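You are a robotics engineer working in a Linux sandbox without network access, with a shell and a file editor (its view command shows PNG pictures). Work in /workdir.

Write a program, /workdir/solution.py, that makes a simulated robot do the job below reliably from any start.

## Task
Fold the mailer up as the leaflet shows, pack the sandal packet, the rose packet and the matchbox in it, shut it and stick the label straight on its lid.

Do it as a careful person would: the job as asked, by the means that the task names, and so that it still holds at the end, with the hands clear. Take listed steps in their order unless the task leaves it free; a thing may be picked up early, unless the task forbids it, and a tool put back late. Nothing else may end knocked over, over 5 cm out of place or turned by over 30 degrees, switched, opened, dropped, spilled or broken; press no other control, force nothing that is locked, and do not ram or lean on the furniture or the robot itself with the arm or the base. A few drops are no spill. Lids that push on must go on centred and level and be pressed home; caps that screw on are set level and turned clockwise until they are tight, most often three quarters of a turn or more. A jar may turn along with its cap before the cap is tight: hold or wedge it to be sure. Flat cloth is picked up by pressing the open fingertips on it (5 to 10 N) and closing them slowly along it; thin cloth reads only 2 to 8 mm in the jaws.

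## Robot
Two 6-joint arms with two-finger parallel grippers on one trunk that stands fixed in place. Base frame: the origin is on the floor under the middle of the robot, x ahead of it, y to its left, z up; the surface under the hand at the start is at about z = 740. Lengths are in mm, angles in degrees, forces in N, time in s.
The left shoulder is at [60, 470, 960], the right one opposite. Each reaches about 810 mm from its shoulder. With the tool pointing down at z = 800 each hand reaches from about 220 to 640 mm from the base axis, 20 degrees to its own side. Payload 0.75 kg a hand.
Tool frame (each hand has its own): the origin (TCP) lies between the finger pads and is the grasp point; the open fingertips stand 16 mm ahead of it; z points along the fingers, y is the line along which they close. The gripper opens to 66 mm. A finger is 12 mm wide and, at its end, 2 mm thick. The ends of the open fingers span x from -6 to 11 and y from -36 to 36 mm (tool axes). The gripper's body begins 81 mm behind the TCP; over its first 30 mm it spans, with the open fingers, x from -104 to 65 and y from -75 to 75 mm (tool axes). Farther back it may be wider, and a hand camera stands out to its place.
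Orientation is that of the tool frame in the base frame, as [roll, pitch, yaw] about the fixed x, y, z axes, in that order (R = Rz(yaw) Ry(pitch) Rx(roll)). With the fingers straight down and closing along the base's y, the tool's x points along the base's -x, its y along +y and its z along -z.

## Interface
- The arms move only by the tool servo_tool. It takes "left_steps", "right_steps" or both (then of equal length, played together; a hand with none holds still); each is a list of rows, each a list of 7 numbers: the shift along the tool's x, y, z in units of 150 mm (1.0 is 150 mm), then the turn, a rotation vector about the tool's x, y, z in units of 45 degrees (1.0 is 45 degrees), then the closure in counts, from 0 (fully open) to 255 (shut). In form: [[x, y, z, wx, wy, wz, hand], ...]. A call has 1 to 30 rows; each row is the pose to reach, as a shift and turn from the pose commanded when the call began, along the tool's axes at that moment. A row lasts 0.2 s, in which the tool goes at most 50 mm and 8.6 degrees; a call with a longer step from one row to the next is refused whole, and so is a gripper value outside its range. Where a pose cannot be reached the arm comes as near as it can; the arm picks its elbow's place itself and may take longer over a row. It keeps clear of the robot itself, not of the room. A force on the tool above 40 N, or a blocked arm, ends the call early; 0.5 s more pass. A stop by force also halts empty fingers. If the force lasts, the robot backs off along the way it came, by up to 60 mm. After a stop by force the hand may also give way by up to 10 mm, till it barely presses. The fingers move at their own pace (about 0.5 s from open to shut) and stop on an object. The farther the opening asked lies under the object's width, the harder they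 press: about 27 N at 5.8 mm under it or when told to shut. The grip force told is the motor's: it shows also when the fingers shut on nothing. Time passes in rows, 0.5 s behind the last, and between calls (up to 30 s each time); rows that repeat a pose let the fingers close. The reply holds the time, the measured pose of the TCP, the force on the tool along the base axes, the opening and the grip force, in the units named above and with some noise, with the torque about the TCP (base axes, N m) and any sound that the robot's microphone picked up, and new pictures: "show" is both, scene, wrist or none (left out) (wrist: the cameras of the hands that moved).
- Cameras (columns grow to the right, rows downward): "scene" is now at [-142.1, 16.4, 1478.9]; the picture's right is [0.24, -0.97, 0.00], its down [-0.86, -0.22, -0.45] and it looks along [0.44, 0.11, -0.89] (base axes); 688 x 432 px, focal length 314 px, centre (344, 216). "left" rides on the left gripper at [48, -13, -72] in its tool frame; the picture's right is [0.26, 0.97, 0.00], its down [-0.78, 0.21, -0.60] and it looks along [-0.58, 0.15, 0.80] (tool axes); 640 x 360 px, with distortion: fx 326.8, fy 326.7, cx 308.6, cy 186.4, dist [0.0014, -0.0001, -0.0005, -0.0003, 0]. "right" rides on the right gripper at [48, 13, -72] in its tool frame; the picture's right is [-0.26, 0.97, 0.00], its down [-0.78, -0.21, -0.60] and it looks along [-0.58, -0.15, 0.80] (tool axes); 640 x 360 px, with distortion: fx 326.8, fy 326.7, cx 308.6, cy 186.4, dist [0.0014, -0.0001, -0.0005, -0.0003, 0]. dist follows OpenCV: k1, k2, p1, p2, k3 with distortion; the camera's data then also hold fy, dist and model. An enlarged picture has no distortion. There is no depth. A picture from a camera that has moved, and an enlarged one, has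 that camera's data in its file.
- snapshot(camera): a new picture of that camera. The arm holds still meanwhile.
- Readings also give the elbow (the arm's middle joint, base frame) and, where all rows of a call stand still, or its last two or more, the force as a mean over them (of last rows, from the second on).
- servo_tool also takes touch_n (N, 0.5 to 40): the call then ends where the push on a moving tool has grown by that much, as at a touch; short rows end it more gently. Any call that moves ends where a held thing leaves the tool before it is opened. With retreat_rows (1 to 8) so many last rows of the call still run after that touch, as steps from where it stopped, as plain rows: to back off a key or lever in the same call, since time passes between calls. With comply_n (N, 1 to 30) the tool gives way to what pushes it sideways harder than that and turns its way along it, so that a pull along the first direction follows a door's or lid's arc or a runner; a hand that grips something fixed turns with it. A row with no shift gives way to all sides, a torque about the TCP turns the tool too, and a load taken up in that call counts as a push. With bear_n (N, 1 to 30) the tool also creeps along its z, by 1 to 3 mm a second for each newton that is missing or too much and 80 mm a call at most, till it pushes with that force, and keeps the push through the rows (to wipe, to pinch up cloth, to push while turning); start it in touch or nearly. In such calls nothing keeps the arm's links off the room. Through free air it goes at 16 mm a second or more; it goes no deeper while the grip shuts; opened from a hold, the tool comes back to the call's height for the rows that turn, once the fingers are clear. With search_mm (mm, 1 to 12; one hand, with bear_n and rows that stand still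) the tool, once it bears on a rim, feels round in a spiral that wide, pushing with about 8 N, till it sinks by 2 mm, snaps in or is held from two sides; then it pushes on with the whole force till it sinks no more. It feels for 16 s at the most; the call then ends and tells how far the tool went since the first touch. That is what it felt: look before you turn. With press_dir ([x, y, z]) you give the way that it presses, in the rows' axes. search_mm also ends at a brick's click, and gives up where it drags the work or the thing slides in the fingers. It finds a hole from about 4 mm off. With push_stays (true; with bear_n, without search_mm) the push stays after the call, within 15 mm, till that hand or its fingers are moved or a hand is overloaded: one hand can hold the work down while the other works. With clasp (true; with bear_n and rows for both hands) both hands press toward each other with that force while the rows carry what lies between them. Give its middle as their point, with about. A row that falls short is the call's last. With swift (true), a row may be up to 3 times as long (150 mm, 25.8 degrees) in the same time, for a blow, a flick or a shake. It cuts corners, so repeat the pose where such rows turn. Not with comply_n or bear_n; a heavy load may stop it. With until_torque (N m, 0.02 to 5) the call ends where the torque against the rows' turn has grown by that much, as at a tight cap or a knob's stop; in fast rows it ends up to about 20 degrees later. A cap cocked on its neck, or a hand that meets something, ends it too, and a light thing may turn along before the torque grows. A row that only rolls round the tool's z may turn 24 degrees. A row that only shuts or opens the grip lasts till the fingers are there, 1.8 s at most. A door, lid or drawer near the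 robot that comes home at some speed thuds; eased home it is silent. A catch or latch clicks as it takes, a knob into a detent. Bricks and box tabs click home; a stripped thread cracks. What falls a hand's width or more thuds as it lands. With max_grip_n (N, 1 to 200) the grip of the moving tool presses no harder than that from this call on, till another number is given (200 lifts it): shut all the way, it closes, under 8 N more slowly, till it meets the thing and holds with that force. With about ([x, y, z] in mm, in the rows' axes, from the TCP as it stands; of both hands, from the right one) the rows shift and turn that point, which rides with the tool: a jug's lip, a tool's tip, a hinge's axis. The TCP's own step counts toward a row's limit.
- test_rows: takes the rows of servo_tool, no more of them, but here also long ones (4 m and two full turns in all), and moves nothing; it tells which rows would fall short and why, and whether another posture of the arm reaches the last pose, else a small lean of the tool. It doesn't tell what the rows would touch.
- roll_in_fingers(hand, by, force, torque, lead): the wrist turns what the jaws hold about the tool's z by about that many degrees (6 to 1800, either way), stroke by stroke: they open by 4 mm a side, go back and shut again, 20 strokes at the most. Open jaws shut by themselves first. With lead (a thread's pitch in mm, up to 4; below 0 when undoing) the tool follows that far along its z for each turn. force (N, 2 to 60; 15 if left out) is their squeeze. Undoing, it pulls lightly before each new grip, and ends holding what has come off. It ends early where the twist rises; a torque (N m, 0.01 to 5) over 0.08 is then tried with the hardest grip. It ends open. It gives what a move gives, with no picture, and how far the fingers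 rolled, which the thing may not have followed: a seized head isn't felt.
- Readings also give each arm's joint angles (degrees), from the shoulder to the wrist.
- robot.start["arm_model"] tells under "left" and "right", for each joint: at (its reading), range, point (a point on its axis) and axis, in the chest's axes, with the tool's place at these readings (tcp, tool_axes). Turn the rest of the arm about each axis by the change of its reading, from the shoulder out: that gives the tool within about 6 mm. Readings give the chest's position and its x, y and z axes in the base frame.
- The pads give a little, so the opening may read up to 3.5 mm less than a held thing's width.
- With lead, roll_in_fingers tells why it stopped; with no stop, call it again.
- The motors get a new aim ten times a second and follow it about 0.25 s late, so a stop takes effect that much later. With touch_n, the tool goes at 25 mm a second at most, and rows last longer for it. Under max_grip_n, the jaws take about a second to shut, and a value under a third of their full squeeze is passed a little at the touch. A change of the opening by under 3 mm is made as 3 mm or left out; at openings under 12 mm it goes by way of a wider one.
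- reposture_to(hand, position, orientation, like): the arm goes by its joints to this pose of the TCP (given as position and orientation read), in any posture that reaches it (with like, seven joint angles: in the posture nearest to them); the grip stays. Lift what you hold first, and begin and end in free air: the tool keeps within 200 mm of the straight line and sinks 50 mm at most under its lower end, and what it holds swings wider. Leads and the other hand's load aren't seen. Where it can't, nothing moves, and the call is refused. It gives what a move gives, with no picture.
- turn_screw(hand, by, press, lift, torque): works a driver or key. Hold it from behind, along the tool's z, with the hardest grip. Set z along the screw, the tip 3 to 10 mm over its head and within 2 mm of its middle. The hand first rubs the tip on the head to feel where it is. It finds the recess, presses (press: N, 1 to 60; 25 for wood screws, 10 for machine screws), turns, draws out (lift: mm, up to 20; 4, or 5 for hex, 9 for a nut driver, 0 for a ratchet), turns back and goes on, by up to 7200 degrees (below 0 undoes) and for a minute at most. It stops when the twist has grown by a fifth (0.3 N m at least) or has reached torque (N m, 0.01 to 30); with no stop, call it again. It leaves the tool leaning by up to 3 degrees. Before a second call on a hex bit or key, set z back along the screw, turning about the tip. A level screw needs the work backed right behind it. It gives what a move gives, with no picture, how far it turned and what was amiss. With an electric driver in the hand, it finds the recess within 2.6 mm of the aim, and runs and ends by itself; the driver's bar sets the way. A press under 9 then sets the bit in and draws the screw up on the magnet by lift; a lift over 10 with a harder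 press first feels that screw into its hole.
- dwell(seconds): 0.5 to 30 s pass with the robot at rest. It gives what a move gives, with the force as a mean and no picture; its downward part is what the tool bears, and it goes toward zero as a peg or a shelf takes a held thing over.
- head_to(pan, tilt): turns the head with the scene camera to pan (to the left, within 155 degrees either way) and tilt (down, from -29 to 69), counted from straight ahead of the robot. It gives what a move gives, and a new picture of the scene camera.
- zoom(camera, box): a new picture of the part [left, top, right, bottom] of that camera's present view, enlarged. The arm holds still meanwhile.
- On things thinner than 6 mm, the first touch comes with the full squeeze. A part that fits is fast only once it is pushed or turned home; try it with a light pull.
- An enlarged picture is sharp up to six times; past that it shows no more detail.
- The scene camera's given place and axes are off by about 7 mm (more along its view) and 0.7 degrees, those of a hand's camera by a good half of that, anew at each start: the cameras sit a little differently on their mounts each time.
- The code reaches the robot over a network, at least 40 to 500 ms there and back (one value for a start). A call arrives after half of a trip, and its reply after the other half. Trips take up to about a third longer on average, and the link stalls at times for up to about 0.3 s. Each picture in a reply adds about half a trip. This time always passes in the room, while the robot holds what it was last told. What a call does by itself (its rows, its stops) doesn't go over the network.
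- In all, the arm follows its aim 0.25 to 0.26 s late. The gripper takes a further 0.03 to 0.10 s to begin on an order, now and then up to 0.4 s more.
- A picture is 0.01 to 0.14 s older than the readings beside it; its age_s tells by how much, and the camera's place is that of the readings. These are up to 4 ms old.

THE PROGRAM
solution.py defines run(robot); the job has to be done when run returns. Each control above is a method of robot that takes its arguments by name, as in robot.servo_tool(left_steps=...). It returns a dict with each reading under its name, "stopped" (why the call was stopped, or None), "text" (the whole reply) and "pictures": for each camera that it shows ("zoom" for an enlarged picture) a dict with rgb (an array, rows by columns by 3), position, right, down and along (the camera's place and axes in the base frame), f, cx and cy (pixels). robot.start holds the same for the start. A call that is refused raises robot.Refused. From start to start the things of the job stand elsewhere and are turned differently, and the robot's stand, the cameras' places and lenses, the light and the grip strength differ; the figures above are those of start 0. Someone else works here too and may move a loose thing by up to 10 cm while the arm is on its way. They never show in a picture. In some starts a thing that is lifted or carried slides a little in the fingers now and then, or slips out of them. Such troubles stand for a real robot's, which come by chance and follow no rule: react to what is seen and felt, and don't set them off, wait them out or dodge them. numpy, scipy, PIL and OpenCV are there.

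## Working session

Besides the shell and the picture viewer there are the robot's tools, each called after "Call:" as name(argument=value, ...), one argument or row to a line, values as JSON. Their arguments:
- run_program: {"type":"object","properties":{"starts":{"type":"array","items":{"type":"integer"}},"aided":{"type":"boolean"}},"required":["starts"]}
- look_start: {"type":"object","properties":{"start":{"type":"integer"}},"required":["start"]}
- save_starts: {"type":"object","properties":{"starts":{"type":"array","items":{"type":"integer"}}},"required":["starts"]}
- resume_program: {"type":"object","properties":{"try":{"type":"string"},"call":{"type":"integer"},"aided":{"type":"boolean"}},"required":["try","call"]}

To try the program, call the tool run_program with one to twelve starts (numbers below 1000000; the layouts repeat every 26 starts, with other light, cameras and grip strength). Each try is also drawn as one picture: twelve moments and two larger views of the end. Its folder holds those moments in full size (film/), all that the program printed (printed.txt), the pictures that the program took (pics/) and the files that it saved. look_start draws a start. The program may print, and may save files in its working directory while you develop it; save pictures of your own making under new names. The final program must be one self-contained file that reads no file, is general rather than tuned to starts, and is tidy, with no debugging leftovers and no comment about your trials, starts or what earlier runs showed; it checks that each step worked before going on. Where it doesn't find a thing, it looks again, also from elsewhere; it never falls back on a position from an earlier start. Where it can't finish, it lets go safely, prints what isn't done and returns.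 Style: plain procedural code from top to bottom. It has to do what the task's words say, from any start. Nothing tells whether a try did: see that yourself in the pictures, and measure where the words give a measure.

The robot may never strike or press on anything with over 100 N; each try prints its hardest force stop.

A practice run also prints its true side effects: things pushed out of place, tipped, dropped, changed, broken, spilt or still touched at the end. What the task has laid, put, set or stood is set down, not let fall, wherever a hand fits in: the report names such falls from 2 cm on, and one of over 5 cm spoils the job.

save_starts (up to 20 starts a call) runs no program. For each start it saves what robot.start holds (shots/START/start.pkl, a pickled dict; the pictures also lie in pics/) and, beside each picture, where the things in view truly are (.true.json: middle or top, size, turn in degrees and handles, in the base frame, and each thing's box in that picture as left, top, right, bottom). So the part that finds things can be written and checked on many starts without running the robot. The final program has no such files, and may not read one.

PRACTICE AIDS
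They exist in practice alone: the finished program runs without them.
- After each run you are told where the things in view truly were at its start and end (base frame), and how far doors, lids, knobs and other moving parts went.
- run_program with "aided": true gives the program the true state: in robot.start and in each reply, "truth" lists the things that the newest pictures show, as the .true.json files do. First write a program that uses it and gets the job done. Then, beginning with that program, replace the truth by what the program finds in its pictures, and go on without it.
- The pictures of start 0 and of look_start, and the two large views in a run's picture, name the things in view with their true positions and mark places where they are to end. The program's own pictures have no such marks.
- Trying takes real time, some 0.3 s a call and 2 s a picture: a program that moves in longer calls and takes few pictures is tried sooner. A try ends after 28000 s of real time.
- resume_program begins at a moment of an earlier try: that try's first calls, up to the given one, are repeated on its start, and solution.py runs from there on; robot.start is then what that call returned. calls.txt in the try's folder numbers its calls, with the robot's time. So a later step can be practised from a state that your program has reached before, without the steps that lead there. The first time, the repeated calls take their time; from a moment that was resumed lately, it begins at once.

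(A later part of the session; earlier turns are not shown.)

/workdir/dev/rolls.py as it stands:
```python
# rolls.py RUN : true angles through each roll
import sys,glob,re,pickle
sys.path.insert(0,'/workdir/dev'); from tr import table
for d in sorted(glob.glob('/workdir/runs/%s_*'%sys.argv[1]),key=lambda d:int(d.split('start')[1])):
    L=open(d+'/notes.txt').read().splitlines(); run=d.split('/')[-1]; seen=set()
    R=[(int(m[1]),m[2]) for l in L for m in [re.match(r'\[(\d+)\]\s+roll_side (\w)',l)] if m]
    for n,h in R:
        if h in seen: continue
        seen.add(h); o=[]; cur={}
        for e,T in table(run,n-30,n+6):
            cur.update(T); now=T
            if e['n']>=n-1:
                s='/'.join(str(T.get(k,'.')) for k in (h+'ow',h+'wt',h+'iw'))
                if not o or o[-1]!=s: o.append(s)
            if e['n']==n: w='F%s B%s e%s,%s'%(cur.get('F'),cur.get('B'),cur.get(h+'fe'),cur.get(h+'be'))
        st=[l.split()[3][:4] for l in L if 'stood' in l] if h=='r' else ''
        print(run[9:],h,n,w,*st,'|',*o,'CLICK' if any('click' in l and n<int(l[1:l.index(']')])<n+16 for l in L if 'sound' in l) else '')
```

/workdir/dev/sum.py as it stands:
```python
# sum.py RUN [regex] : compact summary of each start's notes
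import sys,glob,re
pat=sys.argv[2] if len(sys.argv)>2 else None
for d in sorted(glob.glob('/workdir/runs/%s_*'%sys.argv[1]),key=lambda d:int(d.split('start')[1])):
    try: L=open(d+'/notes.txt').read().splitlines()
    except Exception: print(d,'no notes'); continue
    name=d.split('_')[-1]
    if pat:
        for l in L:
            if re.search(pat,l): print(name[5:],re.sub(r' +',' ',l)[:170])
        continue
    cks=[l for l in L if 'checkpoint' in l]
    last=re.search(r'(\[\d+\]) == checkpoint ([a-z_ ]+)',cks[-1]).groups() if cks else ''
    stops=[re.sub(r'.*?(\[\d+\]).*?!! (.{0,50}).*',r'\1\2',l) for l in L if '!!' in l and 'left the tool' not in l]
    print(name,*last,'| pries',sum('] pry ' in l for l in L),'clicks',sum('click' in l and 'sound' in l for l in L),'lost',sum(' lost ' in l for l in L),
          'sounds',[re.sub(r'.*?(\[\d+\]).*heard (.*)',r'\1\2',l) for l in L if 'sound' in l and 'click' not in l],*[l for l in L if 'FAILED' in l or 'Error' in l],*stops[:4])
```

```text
truly, at the start (base frame, mm): mailer middle [372.0, 41.0, 741.0], turned -100.0 degrees; sandal packet middle [483.0, -224.0, 751.0], turned -105.0 degrees; mailer inside top [376.0, 40.0, 742.0], turned -100.0 degrees; rose packet middle [542.0, -129.0, 751.0], turned 152.0 degrees; matchbox middle [354.0, -236.0, 748.0], turned 0.0 degrees; label middle [436.0, 347.0, 815.0], turned -108.0 degrees; mailer left front ear middle [317.0, 157.0, 741.0], turned to -0.0 degrees (shut 90.0, open 0.0); mailer left outer wall middle [391.0, 149.0, 741.0], turned to -0.0 degrees (shut 90.0, open 0.0); mailer front wall middle [299.0, 53.0, 741.0], turned to 0.0 degrees (shut 90.0, open 0.0); mailer left wall top middle [395.0, 175.0, 741.0], turned to -0.0 degrees (shut 90.0, open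 0.0); mailer left inner wall middle [399.0, 201.0, 741.0], turned to 0.0 degrees (shut 90.0, open 0.0); mailer right inner wall middle [345.0, -119.0, 741.0], turned to 0.0 degrees (shut 90.0, open 0.0); mailer left back ear middle [462.0, 133.0, 741.0], turned to 0.0 degrees (shut 90.0, open 0.0); mailer right wall top middle [350.0, -93.0, 741.0], turned to -0.0 degrees (shut 90.0, open 0.0); mailer back wall middle [446.0, 28.0, 741.0], turned to -0.0 degrees (shut 90.0, open 0.0); mailer right outer wall middle [354.0, -67.0, 741.0], turned to -0.0 degrees (shut 90.0, open 0.0)
truly, at the end (base frame, mm): label middle [417.0, -13.0, 789.0], turned -92.0 degrees; purple pot middle [280.0, -386.0, 762.0], turned -90.0 degrees; red pot middle [280.0, -462.0, 762.0], turned -90.0 degrees; green pot middle [280.0, -310.0, 762.0], turned -90.0 degrees; yellow pot middle [280.0, -538.0, 762.0], turned -90.0 degrees; short divider middle [465.0, -381.0, 761.0], turned 0.0 degrees; label feeder middle [477.0, 333.0, 777.0], turned -108.0 degrees; short divider middle [465.0, -345.0, 761.0], turned 0.0 degrees; long divider middle [465.0, -309.0, 761.0], turned 0.0 degrees; gift box middle [465.0, -540.0, 777.0], turned -90.0 degrees; brass burner middle [345.0, -660.0, 768.0], turned -90.0 degrees; mailer left wall top middle [413.0, 89.0, 789.0], turned to 88.5 degrees (shut 90.0, open 0.0); mailer right wall top middle [417.0, -79.0, 789.0], turned to 88.7 degrees (shut 90.0, open 0.0); mailer left outer wall middle [413.0, 91.0, 765.0], turned to 89.4 degrees (shut 90.0, open 0.0); mailer left inner wall middle [413.0, 86.0, 766.0], turned to 90.6 degrees (shut 90.0, open 0.0); mailer left lid wing middle [412.0, 82.0, 769.0], turned to 91.4 degrees (shut 90.0, open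 0.0)
truly, parts that move: mailer left front ear turns from 90 (shut) to 0 (open) degrees: -0 at the start, -0 to 142.2 on the way, 89.4 at the end; mailer left outer wall turns from 90 (shut) to 0 (open) degrees: -0 at the start, -0.6 to 95.6 on the way, 89.4 at the end; mailer front wall turns from 90 (shut) to 0 (open) degrees: 0 at the start, -6.2 to 133.9 on the way, 89.3 at the end; mailer left wall top turns from 90 (shut) to 0 (open) degrees: -0 at the start, -0 to 100.2 on the way, 88.5 at the end; mailer left inner wall turns from 90 (shut) to 0 (open) degrees: 0 at the start, 0 to 100.3 on the way, 90.6 at the end; mailer right inner wall turns from 90 (shut) to 0 (open) degrees: 0 at the start, 0 to 99.1 on the way, 90.4 at the end; mailer left back ear turns from 90 (shut) to 0 (open) degrees: 0 at the start, 0 to 146.5 on the way, 89.4 at the end; mailer right wall top turns from 90 (shut) to 0 (open) degrees: -0 at the start, -0 to 97.1 on the way, 88.7 at the end
DONE

start 10: the program ran to its end; ended at 1172 s after 454 calls; force stops 0; side effects: none; picture: runs/074_start10/film.png
truly, at the start (base frame, mm): mailer middle [299.0, -30.0, 741.0], turned -98.0 degrees; sandal packet middle [283.0, -205.0, 753.0], turned -24.0 degrees; mailer inside top [303.0, -31.0, 742.0], turned -98.0 degrees; rose packet middle [452.0, -231.0, 751.0], turned -25.0 degrees; matchbox middle [447.0, -134.0, 750.0], turned -178.0 degrees; label middle [328.0, 343.0, 815.0], turned -84.0 degrees; mailer left outer wall middle [315.0, 79.0, 741.0], turned to -0.0 degrees (shut 90.0, open 0.0); mailer left back ear middle [387.0, 63.0, 741.0], turned to 0.0 degrees (shut 90.0, open 0.0); mailer left wall top middle [319.0, 105.0, 741.0],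 turned to -0.0 degrees (shut 90.0, open 0.0); mailer left inner wall middle [323.0, 130.0, 741.0], turned to -0.0 degrees (shut 90.0, open 0.0); mailer left front ear middle [242.0, 85.0, 741.0], turned to -0.0 degrees (shut 90.0, open 0.0); mailer back wall middle [373.0, -41.0, 741.0], turned to -0.0 degrees (shut 90.0, open 0.0); mailer left lid wing middle [462.0, 41.0, 741.0], turned to 0.0 degrees (shut 90.0, open 0.0); mailer front wall middle [225.0, -19.0, 741.0], turned to -0.0 degrees (shut 90.0, open 0.0); mailer lid middle [446.0, -52.0, 741.0], turned to -0.0 degrees (shut 90.0, open 0.0); mailer tuck flap middle [516.0, -63.0, 741.0], turned to 0.0 degrees (shut 90.0, open 0.0)
truly, at the end (base frame, mm): label middle [429.0, -19.0, 789.0], turned -90.0 degrees; purple pot middle [280.0, -386.0, 762.0], turned -90.0 degrees; label feeder middle [371.0, 348.0, 777.0], turned -84.0 degrees; red pot middle [280.0, -462.0, 762.0], turned -90.0 degrees; green pot middle [280.0, -310.0, 762.0], turned -90.0 degrees; yellow pot middle [280.0, -538.0, 762.0], turned -90.0 degrees; short divider middle [465.0, -381.0, 761.0], turned 0.0 degrees; short divider middle [465.0, -345.0, 761.0], turned 0.0 degrees; long divider middle [465.0, -309.0, 761.0], turned 0.0 degrees; gift box middle [465.0, -540.0, 777.0], turned -90.0 degrees; brass burner middle [345.0, -660.0, 768.0], turned -90.0 degrees; mailer left wall top middle [423.0, 81.0, 789.0], turned to 88.0 degrees (shut 90.0, open 0.0); mailer right wall top middle [423.0, -86.0, 789.0], turned to 87.9 degrees (shut 90.0, open 0.0); mailer left outer wall middle [423.0, 83.0, 765.0], turned to 89.4 degrees (shut 90.0, open 0.0); mailer right outer wall middle [423.0, -89.0, 765.0], turned to 89.4 degrees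 (shut 90.0, open 0.0); mailer left inner wall middle [423.0, 78.0, 766.0], turned to 91.1 degrees (shut 90.0, open 0.0)
truly, parts that move: mailer left outer wall turns from 90 (shut) to 0 (open) degrees: -0 at the start, -0.6 to 94.9 on the way, 89.4 at the end; mailer left back ear turns from 90 (shut) to 0 (open) degrees: 0 at the start, 0 to 145 on the way, 89.4 at the end; mailer left wall top turns from 90 (shut) to 0 (open) degrees: -0 at the start, -0 to 88.7 on the way, 88 at the end; mailer left inner wall turns from 90 (shut) to 0 (open) degrees: -0 at the start, -0.2 to 99.5 on the way, 91.1 at the end; mailer left front ear turns from 90 (shut) to 0 (open) degrees: -0 at the start, -0 to 140.3 on the way, 89.4 at the end; mailer back wall turns from 90 (shut) to 0 (open) degrees: -0 at the start, -0 to 101.1 on the way, 91.2 at the end; mailer left lid wing turns from 90 (shut) to 0 (open) degrees: 0 at the start, 0 to 151.7 on the way, 89.7 at the end; mailer front wall turns from 90 (shut) to 0 (open) degrees: -0 at the start, -6.1 to 134.2 on the way, 89.3 at the end
DONE

start 11: the program ran to its end; ended at 1110 s after 420 calls; force stops 0; side effects: none; picture: runs/074_start11/film.png
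truly, at the start (base frame, mm): mailer middle [335.0, -21.0, 741.0], turned -87.0 degrees; sandal packet middle [312.0, -226.0, 752.0], turned 90.0 degrees; mailer inside top [339.0, -20.0, 742.0], turned -87.0 degrees; rose packet middle [556.0, -267.0, 751.0], turned -161.0 degrees; matchbox middle [446.0, -226.0, 748.0], turned -148.0 degrees; label middle [460.0, 257.0, 815.0], turned -60.0 degrees; long divider middle [465.0, -359.0, 761.0], turned 0.0 degrees; short divider middle [465.0, -395.0, 761.0], turned 0.0 degrees; short divider middle [465.0, -431.0, 761.0], turned 0.0 degrees; green pot middle [280.0, -360.0, 762.0], turned -90.0 degrees; purple pot middle [280.0, -436.0, 762.0], turned -90.0 degrees; mailer right inner wall middle [344.0, -182.0, 741.0], turned to -0.0 degrees (shut 90.0, open 0.0); mailer right wall top middle [343.0, -157.0, 741.0], turned to -0.0 degrees (shut 90.0, open 0.0); red pot middle [280.0, -512.0, 762.0], turned -90.0 degrees; mailer right back ear middle [414.0, -122.0, 741.0], turned to 0.0 degrees (shut 90.0, open 0.0); gift box middle [465.0, -590.0, 777.0], turned -90.0 degrees
truly, at the end (base frame, mm): label middle [417.0, -15.0, 789.0], turned -91.0 degrees; purple pot middle [280.0, -436.0, 762.0], turned -90.0 degrees; green pot middle [280.0, -360.0, 762.0], turned -90.0 degrees; red pot middle [280.0, -512.0, 762.0], turned -90.0 degrees; short divider middle [465.0, -395.0, 761.0], turned 0.0 degrees; short divider middle [465.0, -431.0, 761.0], turned 0.0 degrees; yellow pot middle [280.0, -588.0, 762.0], turned -90.0 degrees; long divider middle [465.0, -359.0, 761.0], turned 0.0 degrees; label feeder middle [497.0, 279.0, 777.0], turned -60.0 degrees; gift box middle [465.0, -590.0, 777.0], turned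 -90.0 degrees; brass burner middle [345.0, -710.0, 768.0], turned -90.0 degrees; mailer right wall top middle [415.0, -81.0, 789.0], turned to 89.7 degrees (shut 90.0, open 0.0); mailer left wall top middle [417.0, 86.0, 789.0], turned to 87.8 degrees (shut 90.0, open 0.0); mailer right outer wall middle [415.0, -83.0, 765.0], turned to 89.4 degrees (shut 90.0, open 0.0); mailer left outer wall middle [417.0, 89.0, 765.0], turned to 89.4 degrees (shut 90.0, open 0.0); mailer right lid wing middle [414.0, -75.0, 769.0], turned to 89.8 degrees (shut 90.0, open 0.0)
truly, parts that move: mailer right inner wall turns from 90 (shut) to 0 (open) degrees: -0 at the start, -0 to 97.1 on the way, 89.4 at the end; mailer right wall top turns from 90 (shut) to 0 (open) degrees: -0 at the start, -0 to 101.2 on the way, 89.7 at the end; mailer right back ear turns from 90 (shut) to 0 (open) degrees: 0 at the start, 0 to 149.3 on the way, 89.4 at the end; mailer left back ear turns from 90 (shut) to 0 (open) degrees: 0 at the start, 0 to 148 on the way, 89.4 at the end; mailer left outer wall turns from 90 (shut) to 0 (open) degrees: -0 at the start, -0.6 to 98.2 on the way, 89.4 at the end; mailer left wall top turns from 90 (shut) to 0 (open) degrees: -0 at the start, -0.1 to 90 on the way, 87.8 at the end; mailer back wall turns from 90 (shut) to 0 (open) degrees: -0 at the start, -0 to 100.2 on the way, 91.1 at the end; mailer left inner wall turns from 90 (shut) to 0 (open) degrees: -0 at the start, -0.2 to 100.5 on the way, 91.3 at the end
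DONE

start 17: the program ran to its end; ended at 1076 s after 427 calls; force stops 0; side effects: none; picture: runs/074_start17/film.png
truly, at the start (base frame, mm): mailer middle [365.0, 45.0, 741.0], turned -108.0 degrees; sandal packet middle [401.0, -292.0, 751.0], turned -110.0 degrees; mailer inside top [368.0, 44.0, 742.0], turned -108.0 degrees; rose packet middle [527.0, -187.0, 751.0], turned -82.0 degrees; matchbox middle [507.0, -274.0, 748.0], turned 158.0 degrees; label middle [520.0, 212.0, 815.0], turned -70.0 degrees; mailer front wall middle [294.0, 68.0, 741.0], turned to 0.0 degrees (shut 90.0, open 0.0); mailer left front ear middle [328.0, 168.0, 741.0], turned to -0.0 degrees (shut 90.0, open 0.0); mailer left outer wall middle [399.0, 149.0, 741.0], turned to -0.0 degrees (shut 90.0, open 0.0); mailer back wall middle [436.0, 21.0, 741.0], turned to -0.0 degrees (shut 90.0, open 0.0); mailer left wall top middle [407.0, 174.0, 741.0], turned to -0.0 degrees (shut 90.0, open 0.0); mailer right front ear middle [262.0, -32.0, 741.0], turned to -0.0 degrees (shut 90.0, open 0.0); mailer right inner wall middle [314.0, -109.0, 741.0], turned to 0.0 degrees (shut 90.0, open 0.0); mailer left back ear middle [467.0, 122.0, 741.0], turned to 0.0 degrees (shut 90.0, open 0.0); mailer right outer wall middle [330.0, -60.0, 741.0], turned to -0.0 degrees (shut 90.0, open 0.0); mailer left inner wall middle [415.0, 199.0, 741.0], turned to 0.0 degrees (shut 90.0, open 0.0)
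truly, at the end (base frame, mm): mailer middle [335.0, -5.0, 741.0], turned -78.0 degrees; sandal packet middle [329.0, 39.0, 753.0], turned -80.0 degrees; mailer inside top [339.0, -4.0, 742.0], turned -78.0 degrees; rose packet middle [350.0, -57.0, 753.0], turned 108.0 degrees; matchbox middle [335.0, -10.0, 750.0], turned 103.0 degrees; label middle [520.0, 212.0, 815.0], turned -70.0 degrees; purple pot middle [330.0, -436.0, 762.0], turned -90.0 degrees; green pot middle [330.0, -360.0, 762.0], turned -90.0 degrees; red pot middle [330.0, -512.0, 762.0], turned -90.0 degrees; yellow pot middle [330.0, -588.0, 762.0], turned -90.0 degrees; short divider middle [515.0, -395.0, 761.0], turned 0.0 degrees; short divider middle [515.0, -431.0, 761.0], turned 0.0 degrees; long divider middle [515.0, -359.0, 761.0], turned 0.0 degrees; gift box middle [515.0, -590.0, 777.0], turned -90.0 degrees; mailer right lid wing middle [353.0, -79.0, 815.0], turned to 93.9 degrees (shut 90.0, open 0.0); mailer left lid wing middle [320.0, 71.0, 815.0], turned to 91.3 degrees (shut 90.0, open 0.0)
truly, parts that move: mailer front wall turns from 90 (shut) to 0 (open) degrees: 0 at the start, -7.3 to 132.8 on the way, 89.4 at the end; mailer left front ear turns from 90 (shut) to 0 (open) degrees: -0 at the start, -0 to 141.5 on the way, 89.4 at the end; mailer left outer wall turns from 90 (shut) to 0 (open) degrees: -0 at the start, -0.7 to 96.4 on the way, 89.4 at the end; mailer back wall turns from 90 (shut) to 0 (open) degrees: -0 at the start, -0 to 102.4 on the way, 91.2 at the end; mailer left wall top turns from 90 (shut) to 0 (open) degrees: -0 at the start, -0 to 97.7 on the way, 87.7 at the end; mailer right front ear turns from 90 (shut) to 0 (open) degrees: -0 at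 the start, -1.5 to 137.5 on the way, 89.4 at the end; mailer right inner wall turns from 90 (shut) to 0 (open) degrees: 0 at the start, 0 to 99.1 on the way, 90.2 at the end; mailer left back ear turns from 90 (shut) to 0 (open) degrees: 0 at the start, 0 to 148.5 on the way, 89.4 at the end
FAILED the lid does not stay shut

start 19: the program ran to its end; ended at 1166 s after 440 calls; force stops 0; side effects: none; picture: runs/074_start19/film.png
truly, at the start (base frame, mm): mailer middle [345.0, 42.0, 741.0], turned -100.0 degrees; sandal packet middle [566.0, -199.0, 751.0], turned -134.0 degrees; mailer inside top [349.0, 42.0, 742.0], turned -100.0 degrees; rose packet middle [373.0, -222.0, 751.0], turned -84.0 degrees; matchbox middle [458.0, -123.0, 750.0], turned 130.0 degrees; label middle [515.0, 259.0, 815.0], turned -92.0 degrees; long divider middle [465.0, -309.0, 761.0], turned 0.0 degrees; short divider middle [465.0, -345.0, 761.0], turned 0.0 degrees; mailer left outer wall middle [365.0, 151.0, 741.0], turned to -0.0 degrees (shut 90.0, open 0.0); mailer left wall top middle [369.0, 176.0, 741.0], turned to -0.0 degrees (shut 90.0, open 0.0); mailer left back ear middle [436.0, 133.0, 741.0], turned to 0.0 degrees (shut 90.0, open 0.0); mailer left inner wall middle [374.0, 202.0, 741.0], turned to -0.0 degrees (shut 90.0, open 0.0); short divider middle [465.0, -381.0, 761.0], turned 0.0 degrees; mailer left front ear middle [292.0, 159.0, 741.0], turned to -0.0 degrees (shut 90.0, open 0.0); mailer back wall middle [419.0, 29.0, 741.0], turned to -0.0 degrees (shut 90.0, open 0.0); mailer left lid wing middle [510.0, 109.0, 741.0], turned to 0.0 degrees (shut 90.0, open 0.0)
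truly, at the end (base frame, mm): label middle [425.0, -27.0, 791.0], turned -90.0 degrees; purple pot middle [280.0, -386.0, 762.0], turned -90.0 degrees; red pot middle [280.0, -462.0, 762.0], turned -90.0 degrees; green pot middle [280.0, -310.0, 762.0], turned -90.0 degrees; yellow pot middle [280.0, -538.0, 762.0], turned -90.0 degrees; short divider middle [465.0, -381.0, 761.0], turned 0.0 degrees; short divider middle [465.0, -345.0, 761.0], turned 0.0 degrees; long divider middle [465.0, -309.0, 761.0], turned 0.0 degrees; gift box middle [465.0, -540.0, 777.0], turned -90.0 degrees; brass burner middle [345.0, -660.0, 768.0], turned -90.0 degrees; label feeder middle [558.0, 257.0, 777.0], turned -92.0 degrees; mailer right wall top middle [418.0, -94.0, 789.0], turned to 90.0 degrees (shut 90.0, open 0.0); mailer right outer wall middle [418.0, -96.0, 765.0], turned to 89.4 degrees (shut 90.0, open 0.0); mailer left wall top middle [419.0, 74.0, 789.0], turned to 87.3 degrees (shut 90.0, open 0.0); mailer right lid wing middle [416.0, -87.0, 771.0], turned to 91.3 degrees (shut 90.0, open 0.0); mailer right inner wall middle [418.0, -91.0, 766.0], turned to 89.1 degrees (shut 90.0, open 0.0)
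truly, parts that move: mailer left outer wall turns from 90 (shut) to 0 (open) degrees: -0 at the start, -0.6 to 94.3 on the way, 89.4 at the end; mailer left wall top turns from 90 (shut) to 0 (open) degrees: -0 at the start, -0 to 100.7 on the way, 87.3 at the end; mailer left back ear turns from 90 (shut) to 0 (open) degrees: 0 at the start, 0 to 147.8 on the way, 89.4 at the end; mailer left inner wall turns from 90 (shut) to 0 (open) degrees: -0 at the start, -0 to 106.7 on the way, 91.8 at the end; mailer left front ear turns from 90 (shut) to 0 (open) degrees: -0 at the start, -0 to 140.2 on the way, 89.4 at the end; mailer back wall turns from 90 (shut) to 0 (open) degrees: -0 at the start, -0 to 101.5 on the way, 91.1 at the end; mailer left lid wing turns from 90 (shut) to 0 (open) degrees: 0 at the start, 0 to 149.8 on the way, 88.7 at the end; mailer front wall turns from 90 (shut) to 0 (open) degrees: -0 at the start, -6.6 to 132 on the way, 89.3 at the end
DONE

start 21: the program ran to its end; ended at 1112 s after 441 calls; force stops 0; side effects: none; picture: runs/074_start21/film.png
truly, at the start (base frame, mm): mailer middle [370.0, -58.0, 741.0], turned -113.0 degrees; sandal packet middle [301.0, -259.0, 752.0], turned -174.0 degrees; mailer inside top [374.0, -60.0, 742.0], turned -113.0 degrees; rose packet middle [573.0, -302.0, 751.0], turned -129.0 degrees; matchbox middle [449.0, -275.0, 748.0], turned -99.0 degrees; label middle [450.0, 303.0, 815.0], turned -121.0 degrees; mailer right back ear middle [396.0, -184.0, 741.0], turned to 0.0 degrees (shut 90.0, open 0.0); mailer right lid wing middle [472.0, -205.0, 741.0], turned to 0.0 degrees (shut 90.0, open 0.0); green pot middle [330.0, -360.0, 762.0], turned -90.0 degrees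; mailer right inner wall middle [307.0, -207.0, 741.0], turned to -0.0 degrees (shut 90.0, open 0.0); mailer right wall top middle [317.0, -184.0, 741.0], turned to -0.0 degrees (shut 90.0, open 0.0); mailer right outer wall middle [327.0, -160.0, 741.0], turned to -0.0 degrees (shut 90.0, open 0.0); mailer left front ear middle [344.0, 67.0, 741.0], turned to -0.0 degrees (shut 90.0, open 0.0); long divider middle [515.0, -359.0, 761.0], turned 0.0 degrees; mailer left outer wall middle [413.0, 43.0, 741.0], turned to -0.0 degrees (shut 90.0, open 0.0); mailer left wall top middle [423.0, 67.0, 741.0], turned to -0.0 degrees (shut 90.0, open 0.0)
truly, at the end (base frame, mm): mailer middle [417.0, 1.0, 741.0], turned -89.0 degrees; label middle [420.0, -15.0, 789.0], turned -88.0 degrees; purple pot middle [330.0, -436.0, 762.0], turned -90.0 degrees; green pot middle [330.0, -360.0, 762.0], turned -90.0 degrees; red pot middle [330.0, -512.0, 762.0], turned -90.0 degrees; yellow pot middle [330.0, -588.0, 762.0], turned -90.0 degrees; label feeder middle [487.0, 282.0, 777.0], turned -121.0 degrees; short divider middle [515.0, -395.0, 761.0], turned 0.0 degrees; short divider middle [515.0, -431.0, 761.0], turned 0.0 degrees; long divider middle [515.0, -359.0, 761.0], turned 0.0 degrees; gift box middle [515.0, -590.0, 777.0], turned -90.0 degrees; brass burner middle [395.0, -710.0, 768.0], turned -90.0 degrees; mailer left wall top middle [415.0, 84.0, 789.0], turned to 87.4 degrees (shut 90.0, open 0.0); mailer right wall top middle [420.0, -83.0, 789.0], turned to 88.4 degrees (shut 90.0, open 0.0); mailer left outer wall middle [415.0, 87.0, 765.0], turned to 89.4 degrees (shut 90.0, open 0.0); mailer right outer wall middle [420.0, -85.0, 765.0], turned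 to 89.4 degrees (shut 90.0, open 0.0)
truly, parts that move: mailer right back ear turns from 90 (shut) to 0 (open) degrees: 0 at the start, 0 to 148.2 on the way, 89.4 at the end; mailer right lid wing turns from 90 (shut) to 0 (open) degrees: 0 at the start, 0 to 154.6 on the way, 91.5 at the end; mailer right inner wall turns from 90 (shut) to 0 (open) degrees: -0 at the start, -0 to 107.5 on the way, 90.7 at the end; mailer right wall top turns from 90 (shut) to 0 (open) degrees: -0 at the start, -0 to 99.1 on the way, 88.4 at the end; mailer right outer wall turns from 90 (shut) to 0 (open) degrees: -0 at the start, -0.4 to 94.1 on the way, 89.4 at the end; mailer left front ear turns from 90 (shut) to 0 (open) degrees: -0 at the start, -0 to 138.7 on the way, 89.4 at the end; mailer left outer wall turns from 90 (shut) to 0 (open) degrees: -0 at the start, -0.6 to 93.2 on the way, 89.4 at the end; mailer left wall top turns from 90 (shut) to 0 (open) degrees: -0 at the start, -0 to 97.9 on the way, 87.4 at the end
DONE

start 22: the program ran to its end; ended at 1245 s after 435 calls; force stops 0; side effects: none; picture: runs/074_start22/film.png
truly, at the start (base frame, mm): mailer middle [369.0, -80.0, 741.0], turned -60.0 degrees; sandal packet middle [448.0, -285.0, 752.0], turned -29.0 degrees; mailer inside top [373.0, -78.0, 742.0], turned -60.0 degrees; rose packet middle [610.0, -262.0, 751.0], turned 65.0 degrees; matchbox middle [585.0, -174.0, 748.0], turned -148.0 degrees; label middle [485.0, 236.0, 815.0], turned -65.0 degrees; green pot middle [330.0, -360.0, 762.0], turned -90.0 degrees; purple pot middle [330.0, -436.0, 762.0], turned -90.0 degrees; long divider middle [515.0, -359.0, 761.0], turned 0.0 degrees; mailer left back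 ear middle [381.0, 47.0, 741.0], turned to 0.0 degrees (shut 90.0, open 0.0); mailer left inner wall middle [289.0, 60.0, 741.0], turned to -0.0 degrees (shut 90.0, open 0.0); short divider middle [515.0, -395.0, 761.0], turned 0.0 degrees; mailer right front ear middle [358.0, -208.0, 741.0], turned to -0.0 degrees (shut 90.0, open 0.0); mailer left wall top middle [302.0, 38.0, 741.0], turned to -0.0 degrees (shut 90.0, open 0.0); mailer right inner wall middle [450.0, -221.0, 741.0], turned to -0.0 degrees (shut 90.0, open 0.0); mailer left outer wall middle [315.0, 15.0, 741.0], turned to -0.0 degrees (shut 90.0, open 0.0)
truly, at the end (base frame, mm): label middle [423.0, -19.0, 789.0], turned -90.0 degrees; purple pot middle [330.0, -436.0, 762.0], turned -90.0 degrees; green pot middle [330.0, -360.0, 762.0], turned -90.0 degrees; red pot middle [330.0, -512.0, 762.0], turned -90.0 degrees; yellow pot middle [330.0, -588.0, 762.0], turned -90.0 degrees; short divider middle [515.0, -431.0, 761.0], turned 0.0 degrees; short divider middle [515.0, -395.0, 761.0], turned 0.0 degrees; long divider middle [515.0, -359.0, 761.0], turned 0.0 degrees; label feeder middle [523.0, 255.0, 777.0], turned -65.0 degrees; gift box middle [515.0, -590.0, 777.0], turned -90.0 degrees; brass burner middle [395.0, -710.0, 768.0], turned -90.0 degrees; mailer right wall top middle [422.0, -87.0, 789.0], turned to 87.9 degrees (shut 90.0, open 0.0); mailer left wall top middle [424.0, 80.0, 789.0], turned to 87.9 degrees (shut 90.0, open 0.0); mailer right outer wall middle [422.0, -90.0, 765.0], turned to 89.4 degrees (shut 90.0, open 0.0); mailer left outer wall middle [424.0, 82.0, 765.0], turned to 89.4 degrees (shut 90.0, open 0.0); mailer right inner wall middle [422.0, -84.0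, 766.0], turned to 91.3 degrees (shut 90.0, open 0.0)
truly, parts that move: mailer left back ear turns from 90 (shut) to 0 (open) degrees: 0 at the start, 0 to 149 on the way, 89.4 at the end; mailer left inner wall turns from 90 (shut) to 0 (open) degrees: -0 at the start, -0.1 to 99 on the way, 91.3 at the end; mailer right front ear turns from 90 (shut) to 0 (open) degrees: -0 at the start, -1.5 to 140.2 on the way, 89.4 at the end; mailer left wall top turns from 90 (shut) to 0 (open) degrees: -0 at the start, -0 to 96 on the way, 87.9 at the end; mailer right inner wall turns from 90 (shut) to 0 (open) degrees: -0 at the start, -0 to 107.9 on the way, 91.3 at the end; mailer left outer wall turns from 90 (shut) to 0 (open) degrees: -0 at the start, -0.7 to 95.9 on the way, 89.4 at the end; mailer left lid wing turns from 90 (shut) to 0 (open) degrees: 0 at the start, -0.1 to 152.7 on the way, 90.6 at the end; mailer back wall turns from 90 (shut) to 0 (open) degrees: -0 at the start, -0 to 101.9 on the way, 91.2 at the end
DONE

start 24: the program ran to its end; ended at 132 s after 61 calls; force stops 0; side effects: none; picture: runs/074_start24/film.png
truly, at the start (base frame, mm): mailer middle [342.0, 25.0, 741.0], turned -106.0 degrees; sandal packet middle [346.0, -201.0, 751.0], turned 8.0 degrees; mailer inside top [345.0, 24.0, 742.0], turned -106.0 degrees; rose packet middle [484.0, -230.0, 751.0], turned -3.0 degrees; matchbox middle [591.0, -184.0, 748.0], turned -176.0 degrees; label middle [455.0, 322.0, 815.0], turned -103.0 degrees; mailer left outer wall middle [373.0, 131.0, 741.0], turned to -0.0 degrees (shut 90.0, open 0.0); mailer left front ear middle [301.0, 147.0, 741.0], turned to -0.0 degrees (shut 90.0, open 0.0); mailer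 left wall top middle [380.0, 156.0, 741.0], turned to -0.0 degrees (shut 90.0, open 0.0); mailer front wall middle [270.0, 46.0, 741.0], turned to 0.0 degrees (shut 90.0, open 0.0); mailer left inner wall middle [387.0, 181.0, 741.0], turned to 0.0 degrees (shut 90.0, open 0.0); mailer left back ear middle [442.0, 106.0, 741.0], turned to 0.0 degrees (shut 90.0, open 0.0); mailer back wall middle [414.0, 4.0, 741.0], turned to -0.0 degrees (shut 90.0, open 0.0); mailer right inner wall middle [296.0, -130.0, 741.0], turned to 0.0 degrees (shut 90.0, open 0.0); mailer right wall top middle [303.0, -106.0, 741.0], turned to -0.0 degrees (shut 90.0, open 0.0); mailer right outer wall middle [311.0, -80.0, 741.0], turned to -0.0 degrees (shut 90.0, open 0.0)
truly, at the end (base frame, mm): mailer middle [348.0, -12.0, 741.0], turned -93.0 degrees; sandal packet middle [331.0, -298.0, 751.0], turned 7.0 degrees; mailer inside top [352.0, -12.0, 742.0], turned -93.0 degrees; rose packet middle [484.0, -230.0, 751.0], turned -3.0 degrees; matchbox middle [591.0, -184.0, 748.0], turned -176.0 degrees; label middle [455.0, 322.0, 815.0], turned -103.0 degrees; purple pot middle [280.0, -386.0, 762.0], turned -90.0 degrees; red pot middle [280.0, -462.0, 762.0], turned -90.0 degrees; green pot middle [280.0, -310.0, 762.0], turned -90.0 degrees; yellow pot middle [280.0, -538.0, 762.0], turned -90.0 degrees; short divider middle [465.0, -381.0, 761.0], turned 0.0 degrees; short divider middle [465.0, -345.0, 761.0], turned 0.0 degrees; long divider middle [465.0, -309.0, 761.0], turned 0.0 degrees; gift box middle [465.0, -540.0, 777.0], turned -90.0 degrees; label feeder middle [496.0, 312.0, 777.0], turned -103.0 degrees; brass burner middle [345.0, -660.0, 768.0], turned -90.0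 degrees
truly, parts that move: mailer left outer wall turns from 90 (shut) to 0 (open) degrees: -0 at the start, -0 to -0 on the way, 0 at the end; mailer left front ear turns from 90 (shut) to 0 (open) degrees: -0 at the start, -0 to -0 on the way, 0 at the end; mailer left wall top turns from 90 (shut) to 0 (open) degrees: -0 at the start, -0 to -0 on the way, -0 at the end; mailer front wall turns from 90 (shut) to 0 (open) degrees: 0 at the start, 0 to 0.1 on the way, 0.1 at the end; mailer left inner wall turns from 90 (shut) to 0 (open) degrees: 0 at the start, 0 to 0 on the way, 0 at the end; mailer left back ear turns from 90 (shut) to 0 (open) degrees: 0 at the start, 0 to 0 on the way, 0 at the end; mailer back wall turns from 90 (shut) to 0 (open) degrees: -0 at the start, -0 to -0 on the way, -0 at the end; mailer right inner wall turns from 90 (shut) to 0 (open) degrees: 0 at the start, 0 to 0 on the way, 0 at the end
FAILED the matchbox was not found

start 25: the program ran to its end; ended at 1034 s after 373 calls; force stops 0; side effects: none; picture: runs/074_start25/film.png
truly, at the start (base frame, mm): mailer middle [285.0, -38.0, 741.0], turned -95.0 degrees; sandal packet middle [535.0, -177.0, 751.0], turned -136.0 degrees; mailer inside top [289.0, -39.0, 742.0], turned -95.0 degrees; rose packet middle [392.0, -228.0, 751.0], turned -119.0 degrees; matchbox middle [534.0, -264.0, 748.0], turned 166.0 degrees; label middle [436.0, 224.0, 815.0], turned -72.0 degrees; mailer left back ear middle [367.0, 60.0, 741.0], turned to 0.0 degrees (shut 90.0, open 0.0); mailer left outer wall middle [294.0, 71.0, 741.0], turned to -0.0 degrees (shut 90.0, open 0.0); mailer left wall top middle [296.0, 98.0, 741.0], turned to -0.0 degrees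 (shut 90.0, open 0.0); mailer left inner wall middle [299.0, 123.0, 741.0], turned to 0.0 degrees (shut 90.0, open 0.0); mailer left lid wing middle [443.0, 44.0, 741.0], turned to 0.0 degrees (shut 90.0, open 0.0); mailer back wall middle [360.0, -45.0, 741.0], turned to -0.0 degrees (shut 90.0, open 0.0); mailer left front ear middle [221.0, 73.0, 741.0], turned to -0.0 degrees (shut 90.0, open 0.0); mailer lid middle [433.0, -51.0, 741.0], turned to -0.0 degrees (shut 90.0, open 0.0); mailer front wall middle [211.0, -32.0, 741.0], turned to 0.0 degrees (shut 90.0, open 0.0); long divider middle [465.0, -359.0, 761.0], turned 0.0 degrees
truly, at the end (base frame, mm): mailer middle [358.0, -15.0, 741.0], turned -90.0 degrees; sandal packet middle [366.0, 27.0, 753.0], turned -90.0 degrees; mailer inside top [362.0, -15.0, 742.0], turned -90.0 degrees; rose packet middle [366.0, -57.0, 753.0], turned 90.0 degrees; matchbox middle [531.0, -263.0, 758.0], turned 165.0 degrees; label middle [436.0, 224.0, 815.0], turned -72.0 degrees; purple pot middle [280.0, -436.0, 762.0], turned -90.0 degrees; green pot middle [280.0, -360.0, 762.0], turned -90.0 degrees; red pot middle [280.0, -512.0, 762.0], turned -90.0 degrees; yellow pot middle [280.0, -588.0, 762.0], turned -90.0 degrees; short divider middle [465.0, -431.0, 761.0], turned 0.0 degrees; short divider middle [465.0, -395.0, 761.0], turned 0.0 degrees; long divider middle [465.0, -359.0, 761.0], turned 0.0 degrees; gift box middle [465.0, -590.0, 777.0], turned -90.0 degrees; label feeder middle [477.0, 237.0, 777.0], turned -72.0 degrees; mailer right lid wing middle [410.0, -110.0, 841.0], turned to 0.1 degrees (shut 90.0, open 0.0)
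truly, parts that move: mailer left back ear turns from 90 (shut) to 0 (open) degrees: 0 at the start, 0 to 148.7 on the way, 89.4 at the end; mailer left outer wall turns from 90 (shut) to 0 (open) degrees: -0 at the start, -0.7 to 97.9 on the way, 89.4 at the end; mailer left wall top turns from 90 (shut) to 0 (open) degrees: -0 at the start, -0 to 92.9 on the way, 87.8 at the end; mailer left inner wall turns from 90 (shut) to 0 (open) degrees: 0 at the start, 0 to 100 on the way, 91.4 at the end; mailer left lid wing turns from 90 (shut) to 0 (open) degrees: 0 at the start, 0 to 0.6 on the way, 0.2 at the end; mailer back wall turns from 90 (shut) to 0 (open) degrees: -0 at the start, -0 to 101.4 on the way, 89.3 at the end; mailer left front ear turns from 90 (shut) to 0 (open) degrees: -0 at the start, -0 to 141.4 on the way, 89.4 at the end; mailer lid turns from 90 (shut) to 0 (open) degrees: -0 at the start, -0 to 2.8 on the way, 0.8 at the end
FAILED the matchbox is not packed
```

```bash
cd /workdir && cp -r src dev/bak/src_074; python3 dev/sum.py 074 | cut -c1-220; python3 dev/rolls.py 074 | cut -c1-150
```

```text
start1 [506] after label_mailer  | pries 9 clicks 2 lost 0 sounds []
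start2 [442] after label_mailer  | pries 4 clicks 2 lost 0 sounds []
start6 [493] after label_mailer  | pries 4 clicks 2 lost 1 sounds []
start7 [433] after label_mailer  | pries 4 clicks 2 lost 0 sounds []
start10 [453] after label_mailer  | pries 6 clicks 2 lost 0 sounds []
start11 [419] after label_mailer  | pries 4 clicks 2 lost 0 sounds []
start17 [404] wings  | pries 5 clicks 2 lost 0 sounds [] [427] FAILED the lid does not stay shut
start19 [439] after label_mailer  | pries 5 clicks 2 lost 0 sounds []
start21 [440] after label_mailer  | pries 4 clicks 2 lost 0 sounds []
start22 [434] after label_mailer  | pries 4 clicks 2 lost 0 sounds []
start24 [34] after survey_table  | pries 0 clicks 0 lost 0 sounds [] [61] FAILED the matchbox was not found
start25 [291] after lock_sides  | pries 5 clicks 2 lost 0 sounds [] [373] FAILED the matchbox is not packed
1 r 317 F86 B88 e84,88 | 51/1/10 86/4/12 91/33/23 90/96/21 90/74/105 90/76/104 CLICK
1 l 340 F87 B88 e89,84 | 40/1/10 86/4/13 91/35/23 90/96/21 90/78/102 90/79/100 90/81/99 90/88/92 CLICK
2 r 239 F87 B87 e84,88 | 51/1/10 87/4/12 91/33/21 90/96/19 89/76/98 90/76/99 90/75/106 90/88/92 CLICK
2 l 260 F87 B87 e89,81 | 35/1/9 85/4/14 90/31/26 90/90/24 89/75/102 90/73/108 90/88/92 CLICK
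6 r 315 F86 B88 e88,86 | 51/1/10 86/4/12 91/37/22 90/94/20 90/75/103 90/73/108 90/88/92 CLICK
6 l 336 F87 B88 e89,85 | 42/1/8 88/4/11 91/38/21 90/97/18 90/77/102 90/78/101 90/80/101 90/88/92 CLICK
7 r 253 F86 B87 e84,88 | 51/1/10 86/4/12 91/32/22 90/97/20 90/81/99 90/82/97 90/83/97 90/82/98 CLICK
7 l 275 F87 B88 e89,84 | ./1/9 86/4/12 91/34/21 89/100/19 90/79/100 90/81/98 90/82/97 90/83/97 CLICK
10 r 266 F86 B86 e84,88 | 51/1/12 85/4/15 91/29/26 90/94/24 89/75/101 90/75/106 90/88/93 CLICK
10 l 287 F87 B87 e89,80 | 31/1/9 81/4/21 91/24/34 90/85/32 90/80/100 90/80/99 90/82/98 90/82/99 CLICK
11 r 227 F86 B87 e89,88 | 49/1/10 86/4/12 91/37/21 90/101/19 89/82/97 89/83/96 90/84/96 90/84/97 CLICK
11 l 249 F87 B87 e89,84 | 41/1/12 86/4/15 91/34/27 90/90/24 90/79/100 90/81/100 CLICK
17 r 279 F86 B88 e84,90 | 50/1/9 86/4/12 91/30/21 90/99/18 90/80/99 90/81/98 90/83/97 90/82/98 CLICK
17 l 301 F87 B88 e89,84 | 40/1/9 86/4/12 91/32/22 90/98/19 90/78/102 90/81/98 90/82/98 CLICK
19 r 252 F86 B87 e84,89 | 50/1/10 86/4/13 91/38/23 90/98/20 90/80/99 89/83/96 90/83/97 90/88/92 CLICK
19 l 273 F87 B88 e89,85 | 40/1/7 87/4/10 91/37/19 90/101/16 89/75/100 89/75/101 90/74/107 90/88/92 CLICK
21 r 240 F86 B88 e84,88 | 50/1/9 87/4/12 91/38/22 90/99/19 89/75/102 90/73/108 90/89/92 CLICK
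21 l 261 F87 B88 e89,85 | 38/1/9 86/4/12 91/36/22 90/98/19 90/75/103 90/74/106 90/88/92 CLICK
22 r 240 F87 B88 e89,88 | 51/1/10 86/4/12 91/37/21 90/102/19 89/75/102 90/74/102 90/72/108 CLICK
22 l 262 F87 B88 e89,88 | 42/1/10 86/4/12 91/32/22 90/96/20 90/80/99 90/81/98 90/83/98 90/84/96 CLICK
25 r 253 F86 B87 e89,86 | 52/1/10 87/4/12 91/35/23 90/98/20 90/74/105 90/74/104 90/74/106 CLICK
25 l 276 F88 B87 e89,87 | 44/1/10 87/3/12 91/34/23 90/93/21 90/81/100 90/80/100 90/89/92 CLICK
```

```bash
cd /workdir && tail -22 runs/074_start24/notes.txt | cut -c1-200; echo; grep -n -i "matchbox" runs/074_start25/notes.txt | cut -c1-200 | tail -32; cat src/24_things.py
```

```text
[25] look 0.96 [ 347.9   24.1 -106.8] 
[27] label [1.0] [462.8 319.7  76.7] err [ 7.8 -2.3 -0.3]
[29] sandal packet [1.0] [ 350.  -201.6    7.6] err [ 4.  -0.6 -0.4]
[31] rose packet [1.0] [ 487.4 -231.6   -4.2] err [ 3.4 -1.6 -1.2]
[33] matchbox [0.61] [ 595.5 -186.7   -0.8] err [ 4.5 -2.7 -4.8]
[34] == checkpoint seen [342, 25, 741] y-106 t0 
[34] == checkpoint after survey_table [342, 25, 741] y-106 t0 
[34] route [ 347.9   24.1 -106.8] [352. -12. -90.] 30.39
[34] aside sandal packet [ 350.  -201.6 -172.4] (0, 0, 0) [ 610. -275.  120.]
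[36]   hover sandal packet [0.0] None
[38] sandal packet [0.0] None
[40] sandal packet [0.86] [ 333.4 -298.5    5.5] err [ 2.4 -0.5 -1.5]
[50] look 0.96 [354.3 -12.9 -93.8] 
[50] slid [ 347.9   24.1 -106.8] [352. -12. -90.] [ 2.3 -0.9 -3.8]
[51] sandal packet [0.85] [ 333.4 -298.5 -174.5] err [ 2.4 -0.5 -1.5]
[52] rose packet [1.0] [ 487.4 -231.5   -4.2] err [ 3.4 -1.5 -1.2]
[53] matchbox [0.6] None
[55] matchbox [0.6] None
[58] matchbox [0.57] None
[60] matchbox [0.6] None
[61] end [348, -12, 741] y-93 t0 
[61] FAILED the matchbox was not found

6:[33] matchbox [0.73] [ 534.5 -261.9  164.9] err [ 0.5  2.1 -1.1]
24:[72] matchbox [0.84] [ 534.6 -262.   -15.2] err [ 0.6  2.  -1.2]
109:[333] matchbox [0.73] [ 534.6 -262.   -15.3] err [ 0.6  2.  -1.3]
110:[335]   hover matchbox [0.97] [3.9 1.8 1. ]
111:[337] matchbox r tip [250.6 175.2   7.5] lag [-0.7 -0.2  0.5] F [ 3.1 -7.3  3.1] o16.6 7.2
113:[342]   packed? matchbox 0.12 {'sand': [-42.0, 8.0, 13.0, 0, 0], 'rose': [42.0, 8.0, 13.0, 0, 0], 'matc': [248.0, 173.0, 18.0, 75, 90]}
114:[343] matchbox [0.69] [ 539.2 -264.   -19.2] err [ 8.2 -1.  -4.2]
115:[345]   hover matchbox [0.42] None
117:[348]   packed? matchbox 0.12 {'sand': [-42.0, 8.0, 13.0, 0, 0], 'rose': [42.0, 8.0, 13.0, 0, 0], 'matc': [248.0, 173.0, 18.0, 75, 90]}
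118:[349] matchbox [0.71] [ 539.1 -264.   -19.3] err [ 8.1 -1.  -4.3]
119:[351]   hover matchbox [0.42] None
121:[354]   packed? matchbox 0.12 {'sand': [-42.0, 8.0, 13.0, 0, 0], 'rose': [42.0, 8.0, 13.0, 0, 0], 'matc': [248.0, 173.0, 18.0, 75, 90]}
122:[355] matchbox [0.71] [ 539.1 -264.   -19.3] err [ 8.1 -1.  -4.3]
123:[357]   hover matchbox [0.42] None
125:[360]   packed? matchbox 0.12 {'sand': [-42.0, 8.0, 13.0, 0, 0], 'rose': [42.0, 8.0, 13.0, 0, 0], 'matc': [248.0, 173.0, 18.0, 75, 90]}
126:[361] matchbox [0.71] [ 539.1 -264.   -19.3] err [ 8.1 -1.  -4.3]
127:[363]   hover matchbox [0.42] None
129:[366]   packed? matchbox 0.12 {'sand': [-42.0, 8.0, 13.0, 0, 0], 'rose': [42.0, 8.0, 13.0, 0, 0], 'matc': [248.0, 173.0, 18.0, 75, 90]}
130:[367] matchbox [0.71] [ 539.1 -264.   -19.3] err [ 8.1 -1.  -4.3]
131:[369]   hover matchbox [0.42] None
133:[372]   packed? matchbox 0.12 {'sand': [-42.0, 8.0, 13.0, 0, 0], 'rose': [42.0, 8.0, 13.0, 0, 0], 'matc': [248.0, 173.0, 18.0, 75, 90]}
135:[373] FAILED the matchbox is not packed


# ---------------------------------------------------------------- the goods and the label in a picture

GOODS = {"sandal packet": (38, 70, 22), "rose packet": (38, 70, 22), "matchbox": (37, 56, 17)}
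SIZES = {**GOODS, "label": (60, 80, 0)}
HUES = {"sandal packet": [(27, 10, 0.55)], "rose packet": [(-12, 22, 0.25)], "matchbox": [(48, 10, 0.58), (13, 9, 0.25)]}
FEEDER_TOP = 75.0


def likeness(rgb, name):
    """How much each pixel looks like that thing, from 0 to 1. HUES has its colours: hue, leeway, least saturation."""
    hue, saturation, value = cv2.cvtColor(cv2.GaussianBlur(rgb.astype(np.float32), (0, 0), 0.6), cv2.COLOR_RGB2HSV).transpose(2, 0, 1)
    if name == "label":
        return np.clip((value / np.median(value) - 1.1) * 2.5, 0, 1) * np.clip((0.36 - saturation) * 12, 0, 1)
    like = np.max([np.clip((width - abs(wrap(hue - middle))) / 4 + 0.5, 0, 1) * np.clip((saturation - least) * 10 + 0.5, 0, 1)
                   for middle, width, least in HUES[name]], 0) * np.clip(value / 12 - 1, 0, 1)
    return cv2.morphologyEx(like, cv2.MORPH_CLOSE, np.ones((5, 5)))


def block_corners(pose, size, base):
    return place(pose, [(x * size[0] / 2, y * size[1] / 2, base + z * size[2]) for x in (-1, 1) for y in (-1, 1) for z in (0, 1)])


def block_guesses(cam, image, size, base):
    """The few poses on the table where the image is high within the block and low around it."""
    pitch, x0, y0, half = 3.0, 170, -560, 26
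    plan = from_above(dict(cam, rgb=image), (x0, 790), (y0, 560), pitch, TABLE + base + size[2] / 2)
    grid = np.stack(np.meshgrid(*[np.arange(-half, half + 1) * pitch] * 2), -1)
    scores = []
    for yaw in range(0, 180, 10):
        outside = (abs(grid @ rz(yaw)[:2, :2]) - vec(*size[:2]) / 2).max(2)
        inner, band = outside < 0, abs(outside - 8 - size[2] / 2) < 5
        scores.append(cv2.filter2D(plan, -1, (inner / inner.sum() - band / band.sum()).astype(np.float32)))
    scores, guesses = np.array(scores), []
    while len(guesses) < 4 and scores.max() > 0.25:
        k, v, u = np.unravel_index(scores.argmax(), scores.shape)
        guesses.append(vec(x0 + u * pitch, y0 + v * pitch, 10 * k))
        scores[:, max(0, v - 12):v + 13, max(0, u - 12):u + 13] = 0
    return guesses


def fit_block(cam, image, pose, size, base):
    """The pose at which a block's outline lies on the image's edges, and the share of the outline that does."""
    scale = cam["f"] / np.linalg.norm(place(pose, (0, 0, base)) - cam["p"])
    for reach in np.array([12, 7, 4, 2.5]) * scale + 1:
        hull = cv2.convexHull(project(cam, block_corners(pose, size, base)).astype(np.float32), returnPoints=False)[:, 0]
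        corners = block_corners(np.zeros(3), size, base)[hull] - UP * TABLE
        sides = [(a + (b - a) * t, b - a) for a, b in zip(corners, np.roll(corners, -1, 0))
                 for t in np.linspace(0.1, 0.9, int(np.linalg.norm(b - a) / 3))]
        local, along = np.array(sides).transpose(1, 0, 2)
        uv = project(cam, place(pose, local))
        seen = in_view(cam, uv)
        normals = (project(cam, place(pose, local + along * 0.01)) - uv)[:, ::-1] * (1, -1)
        normals *= (np.sign((normals * (uv - uv.mean(0))).sum(1)) / np.linalg.norm(normals, axis=1))[:, None]
        offsets, gap = np.arange(-reach, reach + 0.01, 0.5), max(1.2, scale)
        inner, outer, beyond = (sample(image, uv[:, None] + (offsets + d)[None, :, None] * normals[:, None]) for d in (-gap, gap, 4 * gap))
        shift, strength = strongest(np.nan_to_num(inner - np.maximum(outer, beyond)), offsets)
        found, ok = uv + shift[:, None] * normals, (strength > 0.3) & seen
        if ok.sum() < 15:
            return pose, 0.0
        fit = least_squares(lambda x: ((project(cam, place(x, local[ok])) - found[ok]) * normals[ok]).sum(1), pose,
                            loss="cauchy", f_scale=reach / 4)
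        pose = fit.x
    return pose, (abs(fit.fun) < 0.4 + 1.1 * scale).sum() / max(seen.sum(), len(seen) / 2)


def find_thing(cam, name, base, near=None, least=0.55):
    """The pose of a good or the label that lies at that height, near a pose or anywhere in the picture; or None."""
    image, size = likeness(cam["rgb"], name), SIZES[name]
    fits = [fit_block(cam, image, guess, size, base) for guess in (block_guesses(cam, image, size, base) if near is None else [near])]
    pose, share = max(fits, key=lambda fit: fit[1], default=(None, 0))
    S["share"] = sorted(round(float(f[1]), 2) for f in fits)
    return pose if share > least else None
```

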